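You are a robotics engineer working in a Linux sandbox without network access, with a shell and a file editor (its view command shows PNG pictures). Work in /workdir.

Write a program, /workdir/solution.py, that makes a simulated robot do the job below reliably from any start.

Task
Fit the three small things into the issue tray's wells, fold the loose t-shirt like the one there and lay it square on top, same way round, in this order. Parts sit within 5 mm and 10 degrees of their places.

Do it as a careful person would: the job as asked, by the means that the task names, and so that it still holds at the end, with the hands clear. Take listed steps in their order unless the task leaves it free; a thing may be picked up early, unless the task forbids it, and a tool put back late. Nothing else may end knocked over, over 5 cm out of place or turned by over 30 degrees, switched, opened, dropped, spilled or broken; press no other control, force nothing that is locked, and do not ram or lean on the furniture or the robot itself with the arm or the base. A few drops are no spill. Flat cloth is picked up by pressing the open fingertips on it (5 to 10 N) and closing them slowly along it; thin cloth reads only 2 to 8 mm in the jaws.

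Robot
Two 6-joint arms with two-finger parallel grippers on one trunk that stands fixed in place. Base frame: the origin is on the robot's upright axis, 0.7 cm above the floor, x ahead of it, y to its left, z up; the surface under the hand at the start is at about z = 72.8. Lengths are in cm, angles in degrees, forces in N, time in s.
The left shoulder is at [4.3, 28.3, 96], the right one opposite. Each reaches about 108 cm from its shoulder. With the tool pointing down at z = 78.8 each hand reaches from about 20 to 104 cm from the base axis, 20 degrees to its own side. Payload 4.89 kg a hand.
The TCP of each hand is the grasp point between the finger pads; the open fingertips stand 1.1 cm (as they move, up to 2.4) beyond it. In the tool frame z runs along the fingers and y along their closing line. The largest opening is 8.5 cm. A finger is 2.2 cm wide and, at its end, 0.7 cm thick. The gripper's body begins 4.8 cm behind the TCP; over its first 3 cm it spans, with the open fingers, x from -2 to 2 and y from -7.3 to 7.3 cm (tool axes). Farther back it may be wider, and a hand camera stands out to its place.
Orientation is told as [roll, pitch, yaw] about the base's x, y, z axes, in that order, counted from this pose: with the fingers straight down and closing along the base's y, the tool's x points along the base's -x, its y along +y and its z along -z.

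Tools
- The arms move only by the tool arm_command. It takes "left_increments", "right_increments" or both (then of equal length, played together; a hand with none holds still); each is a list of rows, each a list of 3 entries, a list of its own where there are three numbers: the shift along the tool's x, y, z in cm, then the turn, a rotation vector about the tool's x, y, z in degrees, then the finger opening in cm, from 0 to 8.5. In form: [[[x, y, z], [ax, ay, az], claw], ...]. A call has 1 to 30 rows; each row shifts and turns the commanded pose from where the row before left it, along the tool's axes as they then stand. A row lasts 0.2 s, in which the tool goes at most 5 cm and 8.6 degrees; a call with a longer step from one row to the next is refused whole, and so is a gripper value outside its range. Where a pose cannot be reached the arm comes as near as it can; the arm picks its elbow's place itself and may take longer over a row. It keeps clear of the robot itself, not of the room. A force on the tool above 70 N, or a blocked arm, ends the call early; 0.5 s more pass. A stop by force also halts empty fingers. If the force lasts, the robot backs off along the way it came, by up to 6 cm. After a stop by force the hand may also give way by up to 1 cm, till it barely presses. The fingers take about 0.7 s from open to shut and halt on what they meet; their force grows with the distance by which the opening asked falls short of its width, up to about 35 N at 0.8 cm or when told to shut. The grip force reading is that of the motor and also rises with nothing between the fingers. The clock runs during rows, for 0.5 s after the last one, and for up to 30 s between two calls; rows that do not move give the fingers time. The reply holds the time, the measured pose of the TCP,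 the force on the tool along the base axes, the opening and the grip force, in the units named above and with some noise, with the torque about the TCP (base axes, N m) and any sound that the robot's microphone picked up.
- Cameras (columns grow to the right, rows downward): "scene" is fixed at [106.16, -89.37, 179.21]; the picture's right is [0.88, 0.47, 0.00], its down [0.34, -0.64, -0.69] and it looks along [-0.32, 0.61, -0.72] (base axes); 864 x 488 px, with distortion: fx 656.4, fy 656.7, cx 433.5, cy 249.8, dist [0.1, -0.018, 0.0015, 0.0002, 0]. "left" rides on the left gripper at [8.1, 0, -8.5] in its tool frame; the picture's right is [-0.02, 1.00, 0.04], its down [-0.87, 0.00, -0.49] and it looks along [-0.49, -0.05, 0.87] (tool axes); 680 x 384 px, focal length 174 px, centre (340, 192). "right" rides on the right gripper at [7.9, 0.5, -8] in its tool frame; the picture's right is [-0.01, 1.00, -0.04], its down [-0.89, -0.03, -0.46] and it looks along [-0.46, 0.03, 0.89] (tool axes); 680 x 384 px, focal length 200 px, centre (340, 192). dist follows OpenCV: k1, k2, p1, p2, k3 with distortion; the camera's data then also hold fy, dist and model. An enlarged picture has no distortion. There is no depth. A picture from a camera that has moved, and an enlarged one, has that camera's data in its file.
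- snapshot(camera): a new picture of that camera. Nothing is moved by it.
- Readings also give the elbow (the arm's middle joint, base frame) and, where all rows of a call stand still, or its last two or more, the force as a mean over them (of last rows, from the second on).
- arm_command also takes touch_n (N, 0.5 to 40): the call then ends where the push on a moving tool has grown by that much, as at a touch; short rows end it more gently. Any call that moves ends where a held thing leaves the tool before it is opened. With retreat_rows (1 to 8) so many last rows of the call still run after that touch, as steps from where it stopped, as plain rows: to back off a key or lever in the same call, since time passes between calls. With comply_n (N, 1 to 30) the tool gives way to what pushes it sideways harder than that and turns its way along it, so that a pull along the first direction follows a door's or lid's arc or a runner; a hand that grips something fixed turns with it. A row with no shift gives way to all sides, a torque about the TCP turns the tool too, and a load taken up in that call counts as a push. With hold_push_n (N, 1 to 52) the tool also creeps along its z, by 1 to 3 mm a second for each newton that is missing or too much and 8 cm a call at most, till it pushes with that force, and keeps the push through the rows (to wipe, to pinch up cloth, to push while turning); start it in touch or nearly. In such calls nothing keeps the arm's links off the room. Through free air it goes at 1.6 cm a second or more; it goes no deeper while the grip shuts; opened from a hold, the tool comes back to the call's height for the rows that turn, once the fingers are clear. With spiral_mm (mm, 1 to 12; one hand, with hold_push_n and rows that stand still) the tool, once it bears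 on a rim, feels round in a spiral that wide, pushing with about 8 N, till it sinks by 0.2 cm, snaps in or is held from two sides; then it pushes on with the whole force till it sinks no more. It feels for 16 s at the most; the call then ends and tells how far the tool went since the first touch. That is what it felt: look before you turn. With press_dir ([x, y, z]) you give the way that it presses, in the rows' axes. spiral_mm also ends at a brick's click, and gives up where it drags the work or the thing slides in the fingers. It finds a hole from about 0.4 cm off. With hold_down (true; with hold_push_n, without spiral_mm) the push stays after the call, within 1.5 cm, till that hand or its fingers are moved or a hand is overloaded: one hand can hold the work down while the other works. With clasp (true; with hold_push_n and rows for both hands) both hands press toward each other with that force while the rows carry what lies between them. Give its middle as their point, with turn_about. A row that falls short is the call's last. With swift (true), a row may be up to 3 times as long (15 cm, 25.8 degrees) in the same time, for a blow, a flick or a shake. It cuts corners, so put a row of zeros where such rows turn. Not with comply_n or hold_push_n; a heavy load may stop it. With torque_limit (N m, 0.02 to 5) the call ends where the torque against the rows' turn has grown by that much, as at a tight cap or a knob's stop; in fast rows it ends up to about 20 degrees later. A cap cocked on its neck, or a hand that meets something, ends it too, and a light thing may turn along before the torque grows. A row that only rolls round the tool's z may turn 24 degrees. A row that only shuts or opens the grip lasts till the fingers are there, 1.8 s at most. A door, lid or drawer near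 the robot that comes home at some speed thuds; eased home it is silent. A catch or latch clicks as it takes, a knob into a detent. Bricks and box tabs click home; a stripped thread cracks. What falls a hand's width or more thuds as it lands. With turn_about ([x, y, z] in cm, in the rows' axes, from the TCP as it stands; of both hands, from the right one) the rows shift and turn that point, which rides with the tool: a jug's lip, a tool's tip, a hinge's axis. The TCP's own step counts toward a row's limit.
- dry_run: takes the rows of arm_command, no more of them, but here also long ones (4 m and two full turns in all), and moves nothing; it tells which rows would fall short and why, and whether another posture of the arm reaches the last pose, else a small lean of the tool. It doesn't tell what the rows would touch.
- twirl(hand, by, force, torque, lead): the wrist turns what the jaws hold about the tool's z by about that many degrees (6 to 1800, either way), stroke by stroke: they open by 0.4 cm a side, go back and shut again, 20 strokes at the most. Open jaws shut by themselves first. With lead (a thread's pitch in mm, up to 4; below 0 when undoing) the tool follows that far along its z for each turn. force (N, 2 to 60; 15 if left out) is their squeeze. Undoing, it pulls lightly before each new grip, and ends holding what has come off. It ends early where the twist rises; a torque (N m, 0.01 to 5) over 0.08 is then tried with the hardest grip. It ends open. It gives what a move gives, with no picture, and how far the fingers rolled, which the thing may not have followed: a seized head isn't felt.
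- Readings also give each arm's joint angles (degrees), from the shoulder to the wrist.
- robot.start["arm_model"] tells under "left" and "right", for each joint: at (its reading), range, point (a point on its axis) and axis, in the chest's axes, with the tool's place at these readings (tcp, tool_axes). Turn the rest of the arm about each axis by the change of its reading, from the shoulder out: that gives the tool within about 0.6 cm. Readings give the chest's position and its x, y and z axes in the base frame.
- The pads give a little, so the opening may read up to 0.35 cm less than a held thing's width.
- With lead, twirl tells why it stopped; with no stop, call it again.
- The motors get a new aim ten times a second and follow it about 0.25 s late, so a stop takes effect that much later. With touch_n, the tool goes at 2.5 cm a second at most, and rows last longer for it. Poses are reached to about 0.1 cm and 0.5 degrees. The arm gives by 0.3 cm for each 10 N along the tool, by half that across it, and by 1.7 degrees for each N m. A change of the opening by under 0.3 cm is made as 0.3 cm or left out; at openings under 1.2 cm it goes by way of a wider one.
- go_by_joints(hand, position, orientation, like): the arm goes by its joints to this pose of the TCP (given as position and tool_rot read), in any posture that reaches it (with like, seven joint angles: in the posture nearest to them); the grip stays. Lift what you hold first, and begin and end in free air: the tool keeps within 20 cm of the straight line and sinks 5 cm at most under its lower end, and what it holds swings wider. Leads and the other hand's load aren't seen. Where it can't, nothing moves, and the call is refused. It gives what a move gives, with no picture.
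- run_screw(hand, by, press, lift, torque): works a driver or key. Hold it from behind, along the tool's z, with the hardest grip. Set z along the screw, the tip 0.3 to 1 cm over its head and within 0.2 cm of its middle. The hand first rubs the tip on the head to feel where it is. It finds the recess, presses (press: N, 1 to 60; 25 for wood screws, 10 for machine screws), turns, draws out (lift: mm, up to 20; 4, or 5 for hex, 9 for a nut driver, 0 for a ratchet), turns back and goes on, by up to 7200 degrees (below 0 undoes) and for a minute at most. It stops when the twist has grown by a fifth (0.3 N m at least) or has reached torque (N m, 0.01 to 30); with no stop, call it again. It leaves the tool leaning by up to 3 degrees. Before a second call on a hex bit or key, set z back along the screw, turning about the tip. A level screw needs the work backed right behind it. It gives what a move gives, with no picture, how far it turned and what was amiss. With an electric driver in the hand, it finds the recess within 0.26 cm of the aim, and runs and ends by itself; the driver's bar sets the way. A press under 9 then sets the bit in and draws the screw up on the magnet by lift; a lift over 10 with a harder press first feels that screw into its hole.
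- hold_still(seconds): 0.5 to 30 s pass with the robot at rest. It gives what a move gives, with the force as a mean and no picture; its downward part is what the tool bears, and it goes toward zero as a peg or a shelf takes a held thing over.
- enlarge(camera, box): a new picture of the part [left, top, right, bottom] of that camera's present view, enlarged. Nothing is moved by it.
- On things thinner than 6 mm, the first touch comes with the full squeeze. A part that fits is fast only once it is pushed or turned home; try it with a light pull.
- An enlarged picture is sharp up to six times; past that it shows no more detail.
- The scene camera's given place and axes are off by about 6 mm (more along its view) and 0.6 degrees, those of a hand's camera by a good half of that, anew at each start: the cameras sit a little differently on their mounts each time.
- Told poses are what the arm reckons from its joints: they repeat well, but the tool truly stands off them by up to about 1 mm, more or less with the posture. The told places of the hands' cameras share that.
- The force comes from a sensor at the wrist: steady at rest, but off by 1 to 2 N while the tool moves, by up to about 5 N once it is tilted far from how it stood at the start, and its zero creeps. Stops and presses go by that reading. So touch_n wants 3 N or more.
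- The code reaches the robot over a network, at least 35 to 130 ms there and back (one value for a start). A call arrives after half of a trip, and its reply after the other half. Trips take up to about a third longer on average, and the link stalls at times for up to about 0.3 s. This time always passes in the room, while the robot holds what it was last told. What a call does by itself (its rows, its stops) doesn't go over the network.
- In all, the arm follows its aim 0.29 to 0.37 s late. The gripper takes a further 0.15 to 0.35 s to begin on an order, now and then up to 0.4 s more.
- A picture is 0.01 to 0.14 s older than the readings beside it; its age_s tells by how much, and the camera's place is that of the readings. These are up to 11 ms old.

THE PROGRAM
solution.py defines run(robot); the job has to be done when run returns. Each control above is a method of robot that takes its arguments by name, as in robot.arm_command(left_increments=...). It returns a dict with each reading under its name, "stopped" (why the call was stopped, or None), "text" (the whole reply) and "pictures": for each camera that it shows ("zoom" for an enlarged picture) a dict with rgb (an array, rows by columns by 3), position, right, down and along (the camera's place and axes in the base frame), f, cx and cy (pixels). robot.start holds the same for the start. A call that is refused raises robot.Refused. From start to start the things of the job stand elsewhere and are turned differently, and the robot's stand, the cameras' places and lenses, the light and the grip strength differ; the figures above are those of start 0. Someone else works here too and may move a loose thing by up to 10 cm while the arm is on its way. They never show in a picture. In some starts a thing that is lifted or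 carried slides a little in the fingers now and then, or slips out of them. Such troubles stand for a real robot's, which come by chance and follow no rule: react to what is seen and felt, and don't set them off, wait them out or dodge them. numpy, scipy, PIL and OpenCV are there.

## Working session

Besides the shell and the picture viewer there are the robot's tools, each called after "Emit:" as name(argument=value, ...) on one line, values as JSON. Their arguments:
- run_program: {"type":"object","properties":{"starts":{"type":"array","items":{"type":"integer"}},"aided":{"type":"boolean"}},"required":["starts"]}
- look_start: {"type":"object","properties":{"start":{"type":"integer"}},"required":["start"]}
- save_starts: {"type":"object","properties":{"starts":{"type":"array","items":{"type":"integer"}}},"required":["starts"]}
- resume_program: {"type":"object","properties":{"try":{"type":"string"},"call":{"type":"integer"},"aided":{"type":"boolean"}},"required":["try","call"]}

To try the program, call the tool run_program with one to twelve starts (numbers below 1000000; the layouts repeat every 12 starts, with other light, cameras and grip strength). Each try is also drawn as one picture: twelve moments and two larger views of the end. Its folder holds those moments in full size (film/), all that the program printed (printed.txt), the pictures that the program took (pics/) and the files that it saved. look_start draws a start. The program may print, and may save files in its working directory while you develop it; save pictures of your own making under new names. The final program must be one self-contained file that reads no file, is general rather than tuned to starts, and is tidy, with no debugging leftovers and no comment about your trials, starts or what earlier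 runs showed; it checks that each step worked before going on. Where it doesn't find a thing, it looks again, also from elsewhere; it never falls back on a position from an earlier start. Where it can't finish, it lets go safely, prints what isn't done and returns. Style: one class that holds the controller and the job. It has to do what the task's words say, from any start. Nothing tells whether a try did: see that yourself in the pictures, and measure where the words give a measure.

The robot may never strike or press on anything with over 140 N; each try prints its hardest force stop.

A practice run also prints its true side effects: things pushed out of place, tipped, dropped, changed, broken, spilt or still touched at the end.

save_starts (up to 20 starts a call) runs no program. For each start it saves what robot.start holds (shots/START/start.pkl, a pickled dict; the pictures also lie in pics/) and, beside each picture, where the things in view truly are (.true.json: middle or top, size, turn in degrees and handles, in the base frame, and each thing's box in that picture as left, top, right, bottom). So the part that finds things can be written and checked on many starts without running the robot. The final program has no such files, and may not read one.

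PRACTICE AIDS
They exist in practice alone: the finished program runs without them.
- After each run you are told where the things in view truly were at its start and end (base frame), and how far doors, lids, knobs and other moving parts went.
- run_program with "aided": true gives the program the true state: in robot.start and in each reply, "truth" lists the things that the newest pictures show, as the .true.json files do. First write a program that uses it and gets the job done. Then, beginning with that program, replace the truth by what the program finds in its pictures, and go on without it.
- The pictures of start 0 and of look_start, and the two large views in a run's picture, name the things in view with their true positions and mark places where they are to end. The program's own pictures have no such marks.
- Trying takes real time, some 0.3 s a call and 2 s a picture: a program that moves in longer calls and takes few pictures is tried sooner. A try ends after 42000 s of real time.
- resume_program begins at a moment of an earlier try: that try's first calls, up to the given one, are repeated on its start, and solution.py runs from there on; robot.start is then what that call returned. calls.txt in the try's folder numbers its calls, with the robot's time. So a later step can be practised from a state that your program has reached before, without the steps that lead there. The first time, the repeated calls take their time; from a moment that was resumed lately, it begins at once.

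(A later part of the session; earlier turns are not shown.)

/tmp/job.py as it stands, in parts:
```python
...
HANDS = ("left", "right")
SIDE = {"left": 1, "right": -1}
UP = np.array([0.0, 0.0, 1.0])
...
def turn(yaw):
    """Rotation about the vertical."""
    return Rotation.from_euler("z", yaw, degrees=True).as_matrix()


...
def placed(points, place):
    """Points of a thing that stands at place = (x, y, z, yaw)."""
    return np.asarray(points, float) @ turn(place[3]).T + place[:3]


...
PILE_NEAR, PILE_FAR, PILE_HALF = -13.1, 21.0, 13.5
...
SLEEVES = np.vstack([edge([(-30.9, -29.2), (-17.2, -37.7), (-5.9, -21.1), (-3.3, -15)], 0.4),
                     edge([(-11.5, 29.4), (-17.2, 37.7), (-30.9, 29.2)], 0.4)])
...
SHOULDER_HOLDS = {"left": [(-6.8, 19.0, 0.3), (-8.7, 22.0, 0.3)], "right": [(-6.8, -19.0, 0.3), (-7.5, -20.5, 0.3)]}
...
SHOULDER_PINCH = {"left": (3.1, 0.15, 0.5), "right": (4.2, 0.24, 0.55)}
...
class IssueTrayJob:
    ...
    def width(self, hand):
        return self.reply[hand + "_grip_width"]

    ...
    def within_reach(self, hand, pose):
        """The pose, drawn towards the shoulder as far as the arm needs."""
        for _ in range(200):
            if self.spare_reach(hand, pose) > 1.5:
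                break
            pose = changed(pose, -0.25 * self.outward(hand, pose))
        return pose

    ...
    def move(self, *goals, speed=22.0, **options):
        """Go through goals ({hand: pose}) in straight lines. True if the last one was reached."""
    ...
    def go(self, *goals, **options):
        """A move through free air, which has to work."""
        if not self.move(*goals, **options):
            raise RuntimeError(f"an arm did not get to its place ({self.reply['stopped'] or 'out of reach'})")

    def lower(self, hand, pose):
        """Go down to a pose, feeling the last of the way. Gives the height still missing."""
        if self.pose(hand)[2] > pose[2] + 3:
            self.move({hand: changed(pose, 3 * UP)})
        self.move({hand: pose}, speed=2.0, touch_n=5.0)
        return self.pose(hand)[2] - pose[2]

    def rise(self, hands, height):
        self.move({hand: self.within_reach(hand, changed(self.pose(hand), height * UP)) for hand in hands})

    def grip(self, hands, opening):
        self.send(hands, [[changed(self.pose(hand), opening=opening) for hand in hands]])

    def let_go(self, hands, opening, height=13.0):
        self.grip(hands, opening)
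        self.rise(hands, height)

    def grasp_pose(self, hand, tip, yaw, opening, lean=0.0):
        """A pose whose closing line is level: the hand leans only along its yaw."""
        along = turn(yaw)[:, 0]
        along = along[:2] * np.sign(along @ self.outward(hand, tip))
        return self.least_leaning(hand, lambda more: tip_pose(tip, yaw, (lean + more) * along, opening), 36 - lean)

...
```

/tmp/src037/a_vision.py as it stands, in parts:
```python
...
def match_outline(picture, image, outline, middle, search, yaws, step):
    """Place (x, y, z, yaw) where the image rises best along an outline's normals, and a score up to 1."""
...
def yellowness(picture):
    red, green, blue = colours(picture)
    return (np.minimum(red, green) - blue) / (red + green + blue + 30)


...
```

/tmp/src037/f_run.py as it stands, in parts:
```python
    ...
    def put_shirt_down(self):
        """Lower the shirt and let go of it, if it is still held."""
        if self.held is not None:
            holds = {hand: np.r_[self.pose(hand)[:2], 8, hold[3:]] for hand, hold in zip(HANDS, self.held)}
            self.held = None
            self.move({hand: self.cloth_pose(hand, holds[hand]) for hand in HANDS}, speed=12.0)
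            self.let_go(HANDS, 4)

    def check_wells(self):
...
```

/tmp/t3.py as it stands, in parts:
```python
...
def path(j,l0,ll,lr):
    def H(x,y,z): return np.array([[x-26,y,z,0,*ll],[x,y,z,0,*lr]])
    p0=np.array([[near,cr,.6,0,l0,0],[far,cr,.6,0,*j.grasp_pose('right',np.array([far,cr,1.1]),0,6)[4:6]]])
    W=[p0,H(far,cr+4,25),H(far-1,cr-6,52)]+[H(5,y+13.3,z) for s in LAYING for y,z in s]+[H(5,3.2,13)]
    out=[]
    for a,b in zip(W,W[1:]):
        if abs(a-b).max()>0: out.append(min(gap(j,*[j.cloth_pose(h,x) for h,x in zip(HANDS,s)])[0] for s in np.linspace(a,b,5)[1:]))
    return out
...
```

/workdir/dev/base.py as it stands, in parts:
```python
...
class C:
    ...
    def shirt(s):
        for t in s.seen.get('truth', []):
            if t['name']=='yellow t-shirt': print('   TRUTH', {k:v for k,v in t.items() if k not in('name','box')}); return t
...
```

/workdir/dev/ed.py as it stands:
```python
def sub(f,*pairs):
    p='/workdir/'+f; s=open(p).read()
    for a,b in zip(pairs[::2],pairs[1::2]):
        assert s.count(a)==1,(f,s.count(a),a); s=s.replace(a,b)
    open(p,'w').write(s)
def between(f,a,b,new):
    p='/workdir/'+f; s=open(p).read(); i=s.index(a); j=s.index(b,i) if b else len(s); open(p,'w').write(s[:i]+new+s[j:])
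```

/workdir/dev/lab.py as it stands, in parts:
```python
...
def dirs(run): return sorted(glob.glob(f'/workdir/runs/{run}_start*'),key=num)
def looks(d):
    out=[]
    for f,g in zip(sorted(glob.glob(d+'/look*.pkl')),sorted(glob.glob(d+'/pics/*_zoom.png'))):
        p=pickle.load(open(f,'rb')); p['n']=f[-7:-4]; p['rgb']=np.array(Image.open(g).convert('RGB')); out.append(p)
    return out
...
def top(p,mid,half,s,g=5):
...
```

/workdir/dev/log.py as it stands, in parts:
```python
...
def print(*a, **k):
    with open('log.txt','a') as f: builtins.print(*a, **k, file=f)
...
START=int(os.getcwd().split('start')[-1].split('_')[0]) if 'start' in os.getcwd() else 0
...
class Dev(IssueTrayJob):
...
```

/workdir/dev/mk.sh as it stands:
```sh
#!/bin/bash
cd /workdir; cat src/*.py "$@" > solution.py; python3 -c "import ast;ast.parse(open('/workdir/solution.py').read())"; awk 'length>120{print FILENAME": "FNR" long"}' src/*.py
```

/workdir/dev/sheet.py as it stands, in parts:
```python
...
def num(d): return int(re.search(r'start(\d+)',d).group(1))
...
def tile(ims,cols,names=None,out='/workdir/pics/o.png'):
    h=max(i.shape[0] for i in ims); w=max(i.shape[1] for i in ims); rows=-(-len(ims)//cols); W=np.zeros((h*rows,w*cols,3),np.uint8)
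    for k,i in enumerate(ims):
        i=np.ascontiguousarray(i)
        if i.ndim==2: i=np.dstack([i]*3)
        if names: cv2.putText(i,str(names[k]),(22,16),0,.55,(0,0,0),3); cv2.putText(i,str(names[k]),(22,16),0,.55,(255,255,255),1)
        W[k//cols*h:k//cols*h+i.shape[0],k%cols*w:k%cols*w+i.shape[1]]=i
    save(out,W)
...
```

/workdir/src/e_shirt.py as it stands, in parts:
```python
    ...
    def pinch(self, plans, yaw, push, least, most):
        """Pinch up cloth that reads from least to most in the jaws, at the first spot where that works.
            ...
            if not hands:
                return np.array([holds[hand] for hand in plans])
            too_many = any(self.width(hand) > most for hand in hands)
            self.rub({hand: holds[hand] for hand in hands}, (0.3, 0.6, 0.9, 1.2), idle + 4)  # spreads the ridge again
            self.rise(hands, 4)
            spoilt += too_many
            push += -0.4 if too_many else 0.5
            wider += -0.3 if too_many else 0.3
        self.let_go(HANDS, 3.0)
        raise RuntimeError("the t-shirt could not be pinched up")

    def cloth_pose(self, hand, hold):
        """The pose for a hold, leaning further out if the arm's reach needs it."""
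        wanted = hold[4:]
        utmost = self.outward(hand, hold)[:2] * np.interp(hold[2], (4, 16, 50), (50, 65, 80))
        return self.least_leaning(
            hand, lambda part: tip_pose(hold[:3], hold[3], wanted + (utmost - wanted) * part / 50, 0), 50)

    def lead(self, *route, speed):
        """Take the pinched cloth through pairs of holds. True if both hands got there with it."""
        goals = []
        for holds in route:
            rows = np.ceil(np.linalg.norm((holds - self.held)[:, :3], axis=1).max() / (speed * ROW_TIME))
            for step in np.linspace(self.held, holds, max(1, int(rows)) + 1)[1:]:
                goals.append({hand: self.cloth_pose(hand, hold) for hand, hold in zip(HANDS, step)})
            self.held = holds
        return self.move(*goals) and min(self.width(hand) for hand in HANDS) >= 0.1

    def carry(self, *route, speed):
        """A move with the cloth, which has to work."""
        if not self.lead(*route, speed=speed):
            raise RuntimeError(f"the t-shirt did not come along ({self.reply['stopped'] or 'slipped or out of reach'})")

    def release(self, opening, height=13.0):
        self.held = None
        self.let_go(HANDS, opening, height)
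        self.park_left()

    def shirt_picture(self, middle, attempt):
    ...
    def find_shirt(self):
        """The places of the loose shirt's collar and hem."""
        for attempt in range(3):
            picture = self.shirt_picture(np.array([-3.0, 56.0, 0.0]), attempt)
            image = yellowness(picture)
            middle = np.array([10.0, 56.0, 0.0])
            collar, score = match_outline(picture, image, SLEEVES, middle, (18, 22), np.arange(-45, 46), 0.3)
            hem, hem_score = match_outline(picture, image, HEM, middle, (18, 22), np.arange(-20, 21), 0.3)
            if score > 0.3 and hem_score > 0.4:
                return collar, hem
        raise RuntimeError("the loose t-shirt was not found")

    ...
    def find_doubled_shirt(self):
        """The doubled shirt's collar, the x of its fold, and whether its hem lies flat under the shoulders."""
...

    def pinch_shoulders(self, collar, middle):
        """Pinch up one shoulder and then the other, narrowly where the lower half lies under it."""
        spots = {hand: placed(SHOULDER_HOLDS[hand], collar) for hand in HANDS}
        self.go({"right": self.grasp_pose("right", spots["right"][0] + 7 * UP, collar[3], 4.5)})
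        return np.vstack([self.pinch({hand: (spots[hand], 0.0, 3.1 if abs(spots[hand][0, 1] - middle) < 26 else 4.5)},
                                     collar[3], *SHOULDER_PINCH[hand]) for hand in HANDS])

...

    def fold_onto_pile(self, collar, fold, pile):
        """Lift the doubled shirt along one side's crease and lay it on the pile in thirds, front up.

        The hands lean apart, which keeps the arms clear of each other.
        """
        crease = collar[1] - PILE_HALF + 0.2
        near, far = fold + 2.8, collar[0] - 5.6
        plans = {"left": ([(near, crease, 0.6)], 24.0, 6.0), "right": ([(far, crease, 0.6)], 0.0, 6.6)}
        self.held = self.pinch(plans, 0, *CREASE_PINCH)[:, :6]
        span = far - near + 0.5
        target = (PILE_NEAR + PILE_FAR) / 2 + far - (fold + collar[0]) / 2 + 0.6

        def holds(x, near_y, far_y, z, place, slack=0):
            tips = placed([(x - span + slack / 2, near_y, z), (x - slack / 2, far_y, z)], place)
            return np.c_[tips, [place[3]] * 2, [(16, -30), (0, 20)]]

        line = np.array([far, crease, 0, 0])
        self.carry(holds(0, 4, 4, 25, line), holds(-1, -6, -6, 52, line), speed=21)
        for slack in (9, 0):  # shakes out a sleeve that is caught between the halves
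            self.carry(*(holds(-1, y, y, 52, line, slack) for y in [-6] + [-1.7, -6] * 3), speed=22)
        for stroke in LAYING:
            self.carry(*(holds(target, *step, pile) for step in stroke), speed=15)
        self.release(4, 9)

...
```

View /workdir/pics/h1.png

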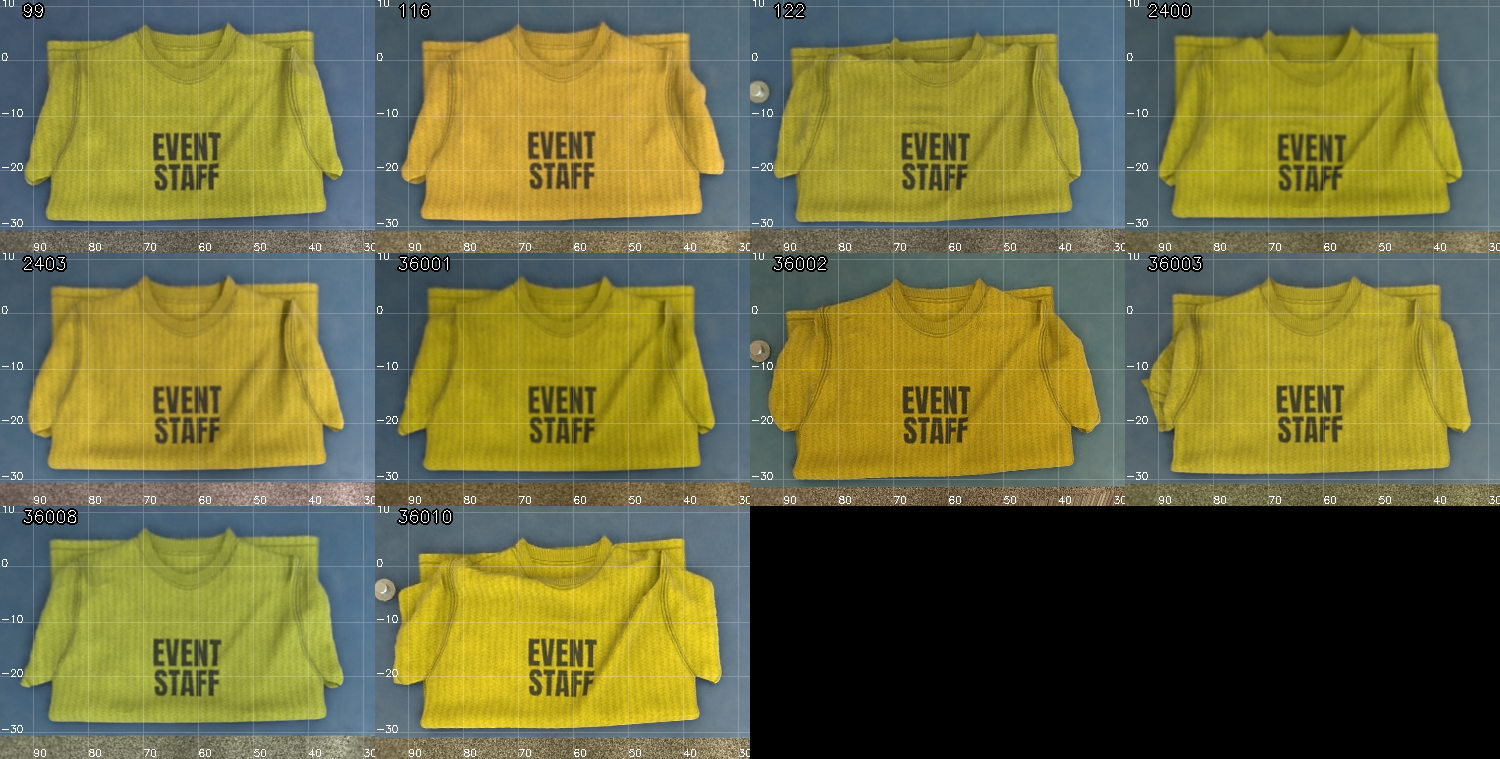

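View /workdir/pics/o.png

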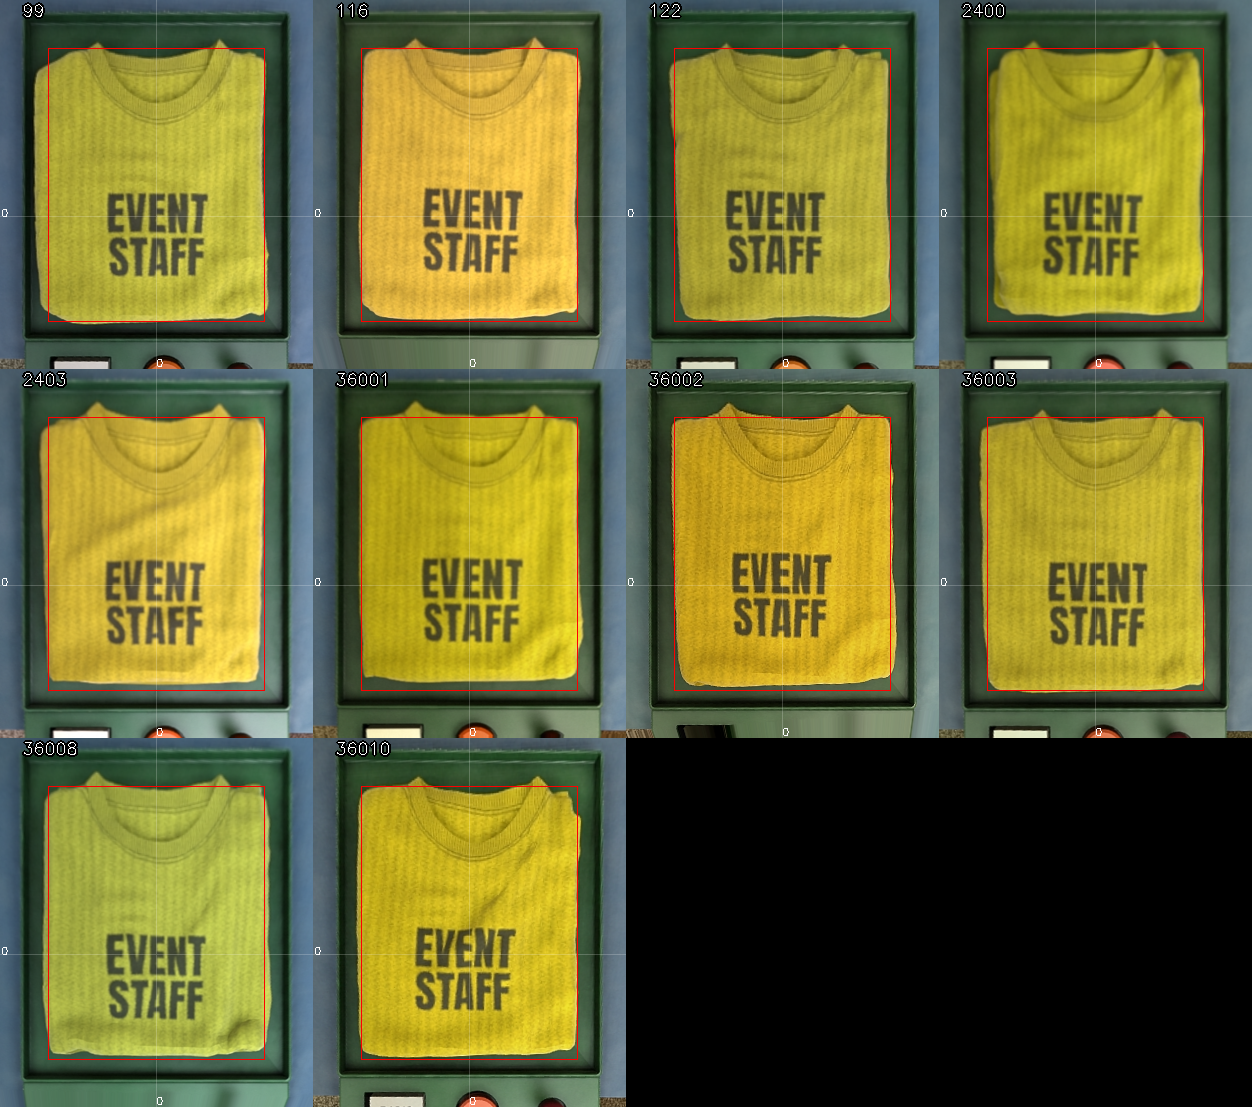

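```bash
cd /workdir && for s in 120 2407; do grep -A30 '^PINCH {.right' runs/038_start$s/log.txt | grep -v INSPECT | grep -v inspect | cut -c1-260; done; tail -32 runs/038_start120/calls.txt | head -14 | cut -c1-300
```

```text
PINCH {'right': (array([-2.22, 33.73,  0.3 ]), 0.0, 4.5)} -22.0 4.2 0.24 0.55
#84 [223s t=134.3] pinch>pinch>go n=1 | r [-2.2, 33.7, 9.0, -22.2, -0.3, 0.3] F[-0.1, 0.1, -0.3] w4.48
IDLE ['right'] -0.2 [[-0.1, -0.1, -0.2]]
#86 [302s t=137.1] pinch>pinch>go n=2 | r [-2.1, 33.7, 3.0, -21.7, -0.1, -0.4] F[-0.1, 0.0, 0.2] w4.48
#87 [411s t=140.4] pinch_shoulders>pinch>pinch>rub n=8 | r [-2.1, 33.8, 2.7, -21.6, 0.4, 0.0] F[0.0, 1.4, 4.8] w0.4
#88 [518s t=142.4] lead>lead>lead n=2 | l [8.0, 70.7, 8.4, -19.5, 21.1, -7.5] F[-0.5, -2.1, -0.9] w0.32 | r [-5.4, 35.1, 8.0, -20.1, -0.4, 0.0] F[0.3, 1.0, 0.0] w0.4
CARRY {'oc': [[17.3, 85.3, 0.3], [17.6, 37.0, 0.3], [-13.8, 22.5, 0.7], [11.8, 86.3, 0.8]], 'neck': [5.3, 51.3, 3.1], 'top': 7.0, 'co': [[-16.8, 22.0], [17.6, 37.0], [17.3, 85.3], [-13.5, 85.7]]}
#90 [640s t=143.8] double_shirt>straighten>lead>grip n=1 | l [8.0, 70.8, 8.4, -19.5, 21.1, -7.5] F[-0.3, -1.0, -0.7] w3.04
#91 [743s t=144.9] lead>lead>lead n=2 | l [5.7, 71.9, 12.5, -18.0, 21.4, -6.9] F[-0.5, -0.9, -0.6] w0.0 | r [-7.5, 36.3, 12.3, -18.1, -0.1, -0.2] F[0.0, 0.0, -0.1] w0.4
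CARRY {'oc': [[17.3, 85.3, 0.3], [17.6, 37.0, 0.3], [-12.0, 24.0, 0.9], [11.9, 85.9, 0.5]], 'neck': [2.9, 48.9, 0.8], 'top': 11.2, 'co': [[-24.1, 30.6], [17.6, 37.0], [17.3, 85.3], [-13.3, 85.6]]}
#93 [824s t=145.9] double_shirt>straighten>lead>grip n=1 | l [5.7, 71.9, 12.6, -18.1, 21.3, -6.9] F[0.0, -1.3, -0.2] w0.0
#94 [957s t=147.5] double_shirt>straighten>go n=3 | l [11.2, 69.2, 5.0, -21.8, 21.4, -8.9] F[-0.3, -0.8, 0.3] w0.0 | r [-2.2, 33.8, 4.7, -21.6, 0.2, 0.2] F[-0.3, 0.6, 0.1] w0.4
#95 [1027s t=149.0] straighten>release>let_go>grip n=1 | l [11.2, 69.3, 4.9, -21.7, 21.5, -8.8] F[-0.6, -0.8, 0.0] w3.48 | r [-2.2, 33.8, 4.7, -21.6, 0.2, 0.2] F[-0.1, 0.4, 0.2] w3.48
#96 [1040s t=150.3] release>let_go>rise n=3 | l [10.7, 69.3, 17.9, -21.7, 21.5, -8.8] F[-0.5, -1.0, -0.5] w3.48 | r [-2.2, 33.8, 17.7, -21.6, 0.2, 0.2] F[0.0, -0.3, -0.2] w3.48
#97 [1043s t=153.8] straighten>release>park_left n=14 | l [-39.0, 97.3, 37.3, -0.2, 0.1, -0.0] F[0.0, -0.3, 0.2] w8.52
#98 [1045s t=155.9] shirt_picture>look>go n=7 | r [-10.9, 50.9, 37.6, -0.1, 10.3, 7.8] F[-0.3, -0.5, 0.2] w8.52
FIND_SHIRT (([12.4, 77.9,  0. , 32. ]), ([18.1, 61.4,  0. ,  1. ])) tray [0. 0. 0. 0.] true {'oc': [[17.3, 85.3, 0.3], [17.6, 37.0, 0.3], [-12.6, 23.0, 0.3], [11.8, 85.9, 0.5]], 'neck': [3.2, 48.9, 0.7], 'top': 4.6, 'co': [[-20.8, 27.1], [17.6, 37.0], [17.3, 8
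#100 [1049s t=158.9] straighten>pinch_shoulders>go n=9 | r [4.4, 54.6, 21.3, 18.6, 22.4, 14.4] F[0.0, -0.7, 0.7] w4.52 ('NOTE', 'right hand out of reach, approached as far as the arm can', 'row 6 (row 6: joint 3 at its end (1 is at the shoulder); short by 3.4 
#101 [1050s t=159.9] straighten>pinch_shoulders>go n=4 | r [4.9, 54.6, 20.5, 19.2, 23.2, 14.8] F[0.0, -0.6, 0.9] w4.52 ('NOTE', 'right hand out of reach, approached as far as the arm can', 'row 1 (row 1: joint 3 at its end (1 is at the shoulder); short by 3.0 
#102 [1050s t=160.8] straighten>pinch_shoulders>go n=4 | r [5.1, 54.7, 20.4, 19.7, 23.7, 15.0] F[-0.4, -0.4, 1.0] w4.52 ('NOTE', 'right hand out of reach, approached as far as the arm can', 'row 1 (row 1: joint 3 at its end (1 is at the shoulder); short by 3.3
Stopped: an arm did not get to its place (out of reach)
#103 [1051s t=161.8] park_left n=1 | l [-39.1, 97.3, 37.3, -0.2, -0.1, 0.1] F[0.3, -0.4, 0.4] w8.52
PINCH {'right': (array([-2.52, 33.43,  0.3 ]), 0.0, 4.5)} -22.0 4.2 0.24 0.55
#84 [243s t=124.9] pinch>pinch>go n=1 | r [-2.5, 33.4, 9.0, -22.0, -0.4, -0.1] F[0.0, 0.4, 0.3] w4.54
IDLE ['right'] 0.6 [[-0.2, 0.6, 0.6]]
#86 [310s t=127.7] pinch>pinch>go n=2 | r [-2.4, 33.4, 3.0, -22.0, 0.2, -0.2] F[0.4, 0.6, 0.5] w4.54
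#87 [446s t=132.6] pinch_shoulders>pinch>pinch>rub n=8 | r [-2.4, 33.5, 2.5, -22.1, 0.3, 0.3] F[0.8, 3.0, 5.4] w0.36
#88 [477s t=133.7] lead>lead>lead n=2 | l [7.8, 70.4, 8.2, -19.8, 17.5, -6.2] F[1.1, -1.2, -0.7] w0.32 | r [-5.7, 34.9, 8.1, -19.8, -0.1, -0.5] F[1.0, 1.8, -0.1] w0.36
CARRY {'oc': [[17.4, 84.5, 0.2], [17.3, 36.8, 0.2], [-13.4, 22.6, 0.4], [11.3, 85.7, 0.4]], 'neck': [5.4, 51.8, 4.7], 'top': 7.0, 'co': [[-16.4, 21.9], [17.3, 36.8], [17.4, 84.5], [-13.6, 85.6]]}
#90 [512s t=135.0] double_shirt>straighten>lead>grip n=1 | r [-5.7, 34.8, 8.1, -19.4, -0.0, -0.4] F[0.0, 0.5, 0.4] w3.02
#91 [563s t=136.8] lead>lead>lead n=2 | l [5.6, 71.5, 12.6, -17.9, 17.6, -5.7] F[1.7, 0.1, -0.7] w0.32 | r [-7.9, 36.0, 12.3, -18.1, -0.3, -0.1] F[-0.1, 0.4, 0.2] w0.0
CARRY {'oc': [[17.4, 84.5, 0.2], [17.3, 36.8, 0.2], [-12.8, 22.7, 0.1], [10.0, 83.7, 0.5]], 'neck': [7.0, 55.7, 1.4], 'top': 10.9, 'co': [[-19.7, 25.8], [17.3, 36.8], [17.4, 84.5], [-13.7, 85.5]]}
#93 [605s t=137.8] double_shirt>straighten>lead>grip n=1 | r [-7.9, 36.0, 12.3, -18.1, -0.3, -0.1] F[0.1, 0.3, 0.6] w0.0
#94 [655s t=139.1] double_shirt>straighten>go n=3 | l [10.9, 68.9, 5.0, -21.9, 17.7, -7.2] F[0.8, 0.0, 0.5] w0.32 | r [-2.5, 33.5, 4.8, -22.1, -0.1, 0.1] F[-0.4, 0.1, 0.4] w0.0
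#95 [698s t=140.6] straighten>release>let_go>grip n=1 | l [10.9, 68.9, 4.9, -21.9, 17.7, -7.2] F[1.5, 0.2, -0.3] w3.53 | r [-2.5, 33.4, 4.7, -22.1, -0.1, 0.1] F[-0.2, 0.0, 0.2] w3.49
#96 [705s t=141.9] release>let_go>rise n=3 | l [10.0, 69.1, 17.9, -21.9, 17.6, -7.2] F[1.4, 0.5, -0.6] w3.53 | r [-2.6, 33.4, 17.8, -22.1, 0.0, 0.1] F[0.0, -0.1, 0.2] w3.49
#97 [708s t=145.6] straighten>release>park_left n=14 | l [-37.6, 98.9, 35.8, -0.0, 0.1, -0.1] F[0.8, -1.0, -0.6] w8.53
#98 [710s t=147.7] shirt_picture>look>go n=7 | r [-11.2, 50.5, 37.1, 0.1, 11.5, 8.3] F[-0.2, -0.9, -0.1] w8.53
FIND_SHIRT (([11.8, 77.9,  0. , 32. ]), ([17.5, 60.8,  0. ,  1. ])) tray [0. 0. 0. 0.] true {'oc': [[17.4, 84.5, 0.2], [17.3, 36.8, 0.2], [-12.8, 22.7, 0.1], [10.1, 83.7, 0.5]], 'neck': [7.1, 55.5, 0.6], 'top': 3.6, 'co': [[-19.7, 25.8], [17.3, 36.8], [17.4, 8
#100 [713s t=150.3] straighten>pinch_shoulders>go n=9 | r [2.6, 54.1, 22.5, 16.9, 21.5, 14.0] F[-1.1, -2.9, 0.3] w4.54 ('NOTE', 'right hand out of reach, approached as far as the arm can', 'row 5 (row 5: joint 3 at its end (1 is at the shoulder); short by 1.0 
#101 [714s t=151.2] straighten>pinch_shoulders>go n=5 | r [3.2, 54.2, 21.7, 18.0, 22.5, 14.5] F[-1.0, -2.3, 0.7] w4.54 ('NOTE', 'right hand out of reach, approached as far as the arm can', 'row 1 (row 1: joint 3 at its end (1 is at the shoulder); short by 2.3 
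#102 [715s t=152.1] straighten>pinch_shoulders>go n=4 | r [3.5, 54.2, 21.4, 18.1, 22.8, 14.9] F[-0.7, -2.7, 1.0] w4.54 ('NOTE', 'right hand out of reach, approached as far as the arm can', 'row 1 (row 1: joint 3 at its end (1 is at the shoulder); short by 3.8 
Stopped: an arm did not get to its place (out of reach)
#103 [715s t=153.0] park_left n=1 | l [-37.7, 98.8, 35.7, -0.0, -0.0, -0.1] F[0.9, 0.1, -0.3] w8.53
84 134.3 s arm_command
85 135.8 s hold_still
86 137.1 s arm_command
87 140.4 s arm_command
88 142.4 s arm_command
89 142.5 s snapshot
90 143.8 s arm_command
91 144.9 s arm_command
92 145.0 s snapshot
93 145.9 s arm_command
94 147.5 s arm_command
95 149.0 s arm_command
96 150.3 s arm_command
97 153.8 s arm_command
```

```bash
cd /workdir && cat dev/lab.py && cat src/a_vision.py && cat > dev/t2.py <<'EOF'
import sys; sys.path.insert(0,'/workdir/dev')
from lab import *
ims=[];nm=[]
for d in dirs('038'):
    if num(d) not in (120,2407): continue
    for p in [p for p in looks(d) if 'find_shirt' in p['who']]:
        im=yellowness(p)
        for yaws in (np.arange(-45,46),np.arange(-34,-9)):
            print(num(d),match_outline(p,im,SLEEVES,np.array([10,56,0.]),(18,22),yaws,.3))
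        ims.append(top(p,(-3,56,.5),(26,40),8,10)); nm.append(num(d))
tile(ims,2,nm)
EOF
python3 dev/t2.py
```

```text
import sys,glob,re,pickle,os
sys.path.insert(0,'/workdir/dev')
import numpy as np, cv2
from PIL import Image
from sheet import tile,num
import util
np.set_printoptions(precision=2,suppress=True,linewidth=200)
src=''.join(open(f).read() for f in sorted(glob.glob('/workdir/src/*.py')))
open('/tmp/job.py','w').write(src); sys.path.insert(0,'/tmp')
from job import *
def dirs(run): return sorted(glob.glob(f'/workdir/runs/{run}_start*'),key=num)
def looks(d):
    out=[]
    for f,g in zip(sorted(glob.glob(d+'/look*.pkl')),sorted(glob.glob(d+'/pics/*_zoom.png'))):
        p=pickle.load(open(f,'rb')); p['n']=f[-7:-4]; p['rgb']=np.array(Image.open(g).convert('RGB')); out.append(p)
    return out
def job(p):
    j=IssueTrayJob.__new__(IssueTrayJob); vars(j).update(p['state']); return j
def fit(im,w,h):
    k=min(w/im.shape[1],h/im.shape[0]); return cv2.resize(im,None,fx=k,fy=k,interpolation=cv2.INTER_AREA)
def top(p,mid,half,s,g=5):
    G=level_grid(np.array(mid,float),half,1/s)[::-1,::-1]; im=sample(p,p['rgb'],G); o=im.copy()
    for u in np.arange(-100,200,g):
        r=int(round((mid[0]+half[0]-u)*s)); c=int(round((mid[1]+half[1]-u)*s)); cv2.line(o,(0,r),(9999,r),(255,255,255)); cv2.line(o,(c,0),(c,9999),(255,255,255))
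    im=cv2.addWeighted(im,.8,o,.2,0)
    for u in np.arange(-100,200,g):
        r=int(round((mid[0]+half[0]-u)*s)); c=int(round((mid[1]+half[1]-u)*s)); cv2.putText(im,str(u),(1,r),0,.33,(255,255,255)); cv2.putText(im,str(u),(c,im.shape[0]-3),0,.33,(255,255,255))
    return im
def on_level(picture, pixels, height):
    """The points at this height that pixels show."""
    rays = np.c_[(pixels - picture["centre"]) / picture["f"], np.ones(len(pixels))] @ picture["axes"].T
    return picture["place"] + rays * ((height - picture["place"][2]) / rays[:, 2])[:, None]


def sample(picture, image, points):
    """Values of an image, which belongs to the picture, at a grid of points."""
    pixels = project(picture, points).astype(np.float32)
    return cv2.remap(image, pixels[..., 0], pixels[..., 1], cv2.INTER_LINEAR, borderMode=cv2.BORDER_REPLICATE)


def level_grid(middle, half_size, step):
    x, y = (np.arange(-round(half / step), round(half / step) + 1) * step for half in half_size)
    return np.stack(np.meshgrid(x, y, [0.0], indexing="ij"), -1)[:, :, 0] + middle


def placed(points, place):
    """Points of a thing that stands at place = (x, y, z, yaw)."""
    return np.asarray(points, float) @ turn(place[3]).T + place[:3]


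def settled(place):
    """A measured place, put down on the table if it is that near to it."""
    return place * (1, 1, place[2] > 0.35, 1)


def edge(corners, height=0.0, step=0.5):
    """An outline: points along a run of corners, each with the normal to its left."""
    runs = []
    for start, end in zip(np.array(corners[:-1], float), np.array(corners[1:], float)):
        length = np.linalg.norm(end - start)
        count = max(1, round(length / step))
        along = (end - start) / length
        runs += [[*(start + along * length * (k + 0.5) / count), height, -along[1], along[0], 0] for k in range(count)]
    return np.array(runs)


def circle(radius, x=0.0, y=0.0):
    angles = np.linspace(0, 2 * np.pi, 37)
    return np.c_[x + radius * np.cos(angles), y + radius * np.sin(angles)]


def rectangle(length, width, x=0.0, y=0.0):
    return np.array([[1, -1], [1, 1], [-1, 1], [-1, -1], [1, -1]]) * [length / 2, width / 2] + [x, y]


def match_outline(picture, image, outline, middle, search, yaws, step):
    """Place (x, y, z, yaw) where the image rises best along an outline's normals, and a score up to 1."""
    shapes = [outline.reshape(-1, 2, 3) @ turn(yaw).T for yaw in yaws]
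    half = np.ceil(np.abs(np.vstack(shapes)[:, 0, :2]).max(0) / step).astype(int)
    grid = level_grid(middle + UP * outline[0, 2], half * step + search, step)
    level = cv2.GaussianBlur(sample(picture, image, grid), (0, 0), 1.2)
    slope = np.dstack(np.gradient(level))
    slope /= np.linalg.norm(slope, axis=2, keepdims=True) + 0.02
    best = (-1.0, None)
    for yaw, shape in zip(yaws, shapes):
        stencil = np.zeros((*(2 * half + 1), 2), np.float32)
        np.add.at(stencil, tuple((np.round(shape[:, 0, :2] / step).astype(int) + half).T), shape[:, 1, :2])
        scores = cv2.matchTemplate(slope, stencil, cv2.TM_CCORR) / len(outline)
        if scores.max() > best[0]:
            spot = grid[tuple(np.unravel_index(scores.argmax(), scores.shape) + half)]
            best = (scores.max(), np.r_[spot[:2], middle[2], yaw])
    return best[::-1]


def edge_pixels(picture, image, outline, place, span):
    """For each point of a placed outline, the pixel near it where the image rises most."""
    points, normals = placed(outline[:, :3], place), outline[:, 3:] @ turn(place[3]).T
    offsets = np.linspace(-span, span, 41)
    profiles = sample(picture, image, points[:, None] + offsets[:, None] * normals[:, None])
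    rise = ndimage.gaussian_filter1d(profiles, 2.5, axis=1, order=1)
    return project(picture, points + offsets[rise.argmax(1), None] * normals)


def edge_misses(picture, pixels, outline, place):
    points, normals = placed(outline[:, :3], place), outline[:, 3:] @ turn(place[3]).T
    return ((on_level(picture, pixels, points[:, 2]) - points) * normals).sum(1)


def colours(picture):
    return cv2.split(cv2.GaussianBlur(picture["rgb"].astype(np.float32), (0, 0), 0.8))


def paleness(picture):
    _, green, blue = colours(picture)
    return (green + blue) / 120


def greenness(picture):
    red, green, blue = np.log(np.add(colours(picture), 20))
    return 0.65 * (2 * green - red - blue)


def yellowness(picture):
    red, green, blue = colours(picture)
    return (np.minimum(red, green) - blue) / (red + green + blue + 30)


def orangeness(picture):
    red, green, _ = colours(picture)
    return np.maximum(red - 1.25 * green, 0) / 100


def redness(picture):
    red, green, _ = colours(picture)
    return np.maximum(red - 1.7 * green, 0) / 100


def whiteness(picture):
    return np.log(np.min(colours(picture), axis=0) + 100)


120 (array([ 11.2,  48.8,   0. , -22. ]), np.float32(0.6681239))
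120 (array([ 11.2,  48.8,   0. , -22. ]), np.float32(0.6681239))
120 (array([12.4, 77.9,  0. , 32. ]), np.float32(0.4777587))
120 (array([ 11.8,  52.7,   0. , -16. ]), np.float32(0.437204))
2407 (array([ 10.9,  48.5,   0. , -22. ]), np.float32(0.683565))
2407 (array([ 10.9,  48.5,   0. , -22. ]), np.float32(0.683565))
2407 (array([11.8, 77.9,  0. , 32. ]), np.float32(0.47581097))
2407 (array([ 10.9,  53.6,   0. , -14. ]), np.float32(0.43769214))
```

View /workdir/pics/o.png

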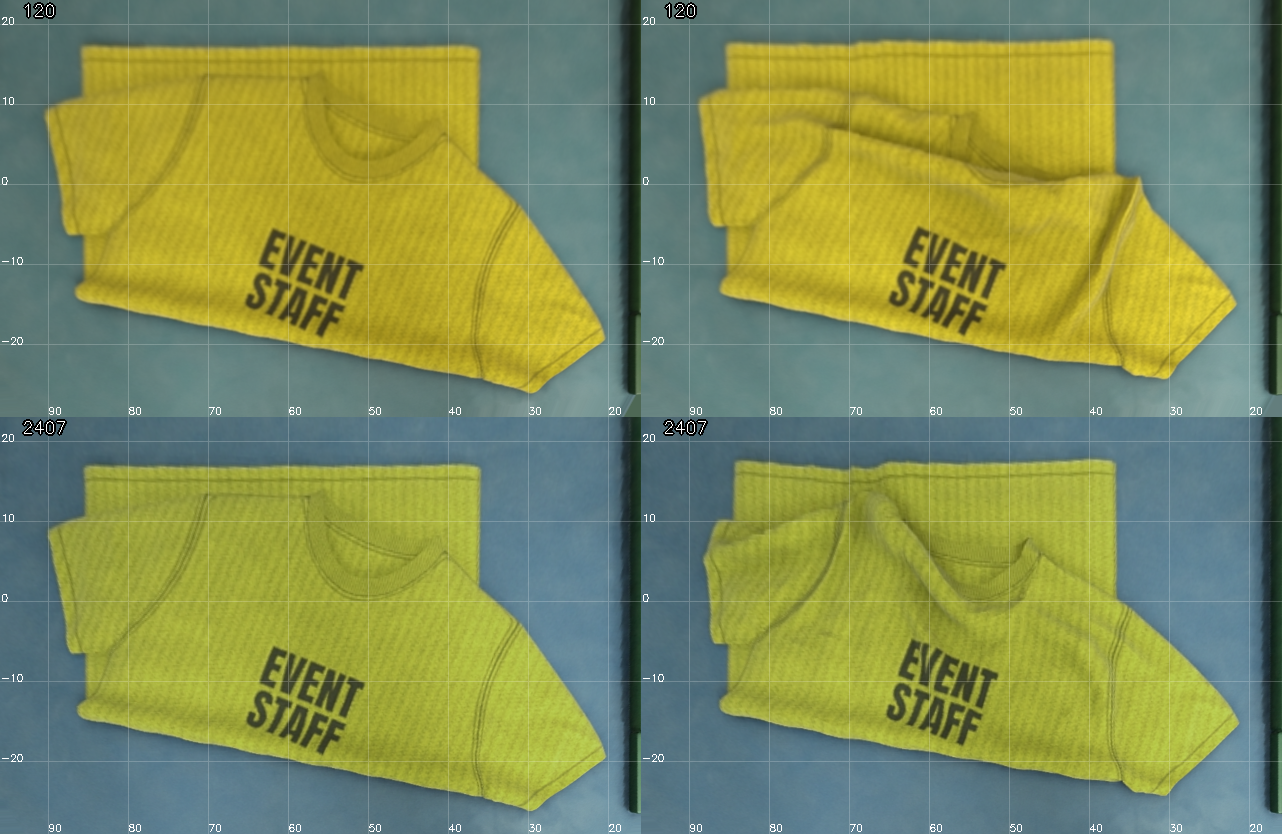

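```bash
cd /workdir && python3 - <<'EOF'
import sys; sys.path.insert(0,'/workdir/dev')
from ed import *
between('src/e_shirt.py','    def pinch_shoulders(','    def fold_onto_pile(','''    def pinch_shoulder(self, hand, collar, middle):
        """Pinch up a shoulder, narrowly if the lower half lies under it. Gives the hold and its place on the shirt."""
        spots = placed(SHOULDER_HOLDS[hand], collar)
        plan = (spots, 0.0, 3.1 if abs(spots[0, 1] - middle) < 26 else 4.5)
        hold = self.pinch({hand: plan}, collar[3], *SHOULDER_PINCH[hand])[0]
        x, y, _ = (hold[:3] - collar[:3]) @ turn(collar[3])
        return hold[:6], (x, y - SIDE[hand] * (hold[6] / 2 - 1), 0)

    def straighten(self, collar, middle, hang_out):
        """Lift the shirt by its shoulders, draw it out along y = middle and lay the upper half on the lower."""
        pinched, shoulders = np.zeros((2, 6)), np.zeros((2, 3))

        def holds(x, z, lean):
            return np.c_[shoulders + (x, middle, z), (0, 0), lean * np.ones(2), (0, 0)]

        aside = placed(SHOULDER_HOLDS["right"][0], collar) + 7 * UP
        self.go({"right": self.within_reach("right", self.grasp_pose("right", aside, collar[3], 4.5))})
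        for slips in range(3):
            for index, hand in enumerate(HANDS):
                if not self.has_cloth(hand):
                    dragged = placed(slips * np.array([-1.2, -2.3 * SIDE[hand], 0]), collar)
                    pinched[index], shoulders[index] = self.pinch_shoulder(hand, np.r_[dragged, collar[3]], middle)
            self.held = pinched
            if self.lead(pinched * (1, 1, 1, 0.7, 1, 0.7) + (-9, (middle - collar[1]) / 3, 16, 0, 0, 0),
                         holds(-12.5, 26, 0), speed=20):
                break
            self.go({hand: self.cloth_pose(hand, hold + (0, 0, 2, 0, 0, 0)) for hand, hold in zip(HANDS, pinched)})
        else:
            raise RuntimeError("the t-shirt could not be lifted by its shoulders")
        if hang_out:
            self.carry(holds(-12, 50, 40), holds(-3, 68, 50), *[holds(11, 67, 70)] * 4, speed=20)
            self.carry(holds(13, 60, 70), holds(-21, 26, 20), speed=18)
        leans = np.minimum(np.hypot(*pinched[:, 4:].T) + 12, 34)
        self.carry(holds(-33.6, 22, 0), speed=20)
        self.carry(holds(-17.5, 24, leans / 2), holds(-3, 14, leans), holds(7, 2, leans), speed=18)
        self.release(3.5)

    def double_shirt(self):
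        """Fold the shirt in half, shoulders on hem. Gives the collar's place and the fold's x."""
        collar, hem = self.find_shirt()
        for hang_out in (False, True, True):
            self.straighten(collar, hem[1] + 0.5, hang_out)
            collar, fold, flat = self.find_doubled_shirt()
            if (flat or hang_out) and abs(collar[0] - fold - (PILE_FAR - PILE_NEAR)) < 2.5:
                return collar, fold
        raise RuntimeError("the t-shirt does not lie doubled straight")

''')
sub('src/e_shirt.py',"        return self.move(*goals) and min(self.width(hand) for hand in HANDS) >= 0.1\n","        return self.move(*goals) and all(self.has_cloth(hand) for hand in HANDS)\n",
"    def cloth_pose(","    def has_cloth(self, hand):\n        return self.opening[hand] == 0 and self.width(hand) >= 0.1\n\n    def cloth_pose(")
sub('src/f_run.py',"""            self.held = None
            self.move({hand: self.cloth_pose(hand, holds[hand]) for hand in HANDS}, speed=12.0)
            self.let_go(HANDS, 4)
""","""            self.move({hand: self.cloth_pose(hand, holds[hand]) for hand in HANDS}, speed=12.0)
            self.release(4)
""")
EOF
cat > dev/t2.py <<'EOF'
import sys; sys.path.insert(0,'/workdir/dev')
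from lab import *
S=[]
for run in('018','019','020','030','037'):
  for d in dirs(run):
    for p in [p for p in looks(d) if 'find_shirt' in p['who']][:1]:
        im=yellowness(p)
        S.append([match_outline(p,im,SLEEVES,np.array([10,56,0.]),(18,22),yaws,.3)[1] for yaws in (np.arange(-30,-14),np.arange(-10,46,2))])
S=np.array(S); print(len(S),S.min(0),S.max(0))
EOF
python3 dev/t2.py
```

```text
60 [0.59 0.45] [0.71 0.49]
```

```bash
cd /workdir && python3 - <<'EOF'
import sys; sys.path.insert(0,'/workdir/dev')
from ed import *
sub('src/e_shirt.py',"if score > 0.3 and hem_score","if score > 0.5 and hem_score","        self.let_go(HANDS, 3.0)\n        raise","        self.release(3.0)\n        raise")
EOF
cat > dev/t1.py <<'EOF'
# exercises the early-loss branch and the second straightening
LOSE={132:('left',.3,.6),133:('right',.3,.6),134:('left',.6,.9),135:('right',.6,.9),136:('left',.1,.45)}
if START in LOSE:
    _lead=Dev.lead; once=[1]
    def lead(s,*route,speed):
        if once:
            once.pop(); h,u,v=LOSE[START]; a=s.held; b=route[0]
            _lead(s,a+(b-a)*u,speed=speed); s.grip([h],3.0); s.rise([h],3); _lead(s,a+(b-a)*v,speed=speed); s.grip([h],0); return False
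        return _lead(s,*route,speed=speed)
    Dev.lead=lead
if START==137:
    _f=Dev.find_doubled_shirt; first=[1]
    def f(s):
        r=_f(s)
        return (r[0],r[1],not first.pop()) if first else r
    Dev.find_doubled_shirt=f
EOF
dev/mk.sh dev/log.py dev/t1.py && python3 dev/fake2.py 0
```

```text
0 t 587.2
(7.3, 'w3', 'cam', [-23.0, 44.0, 55.0])
```

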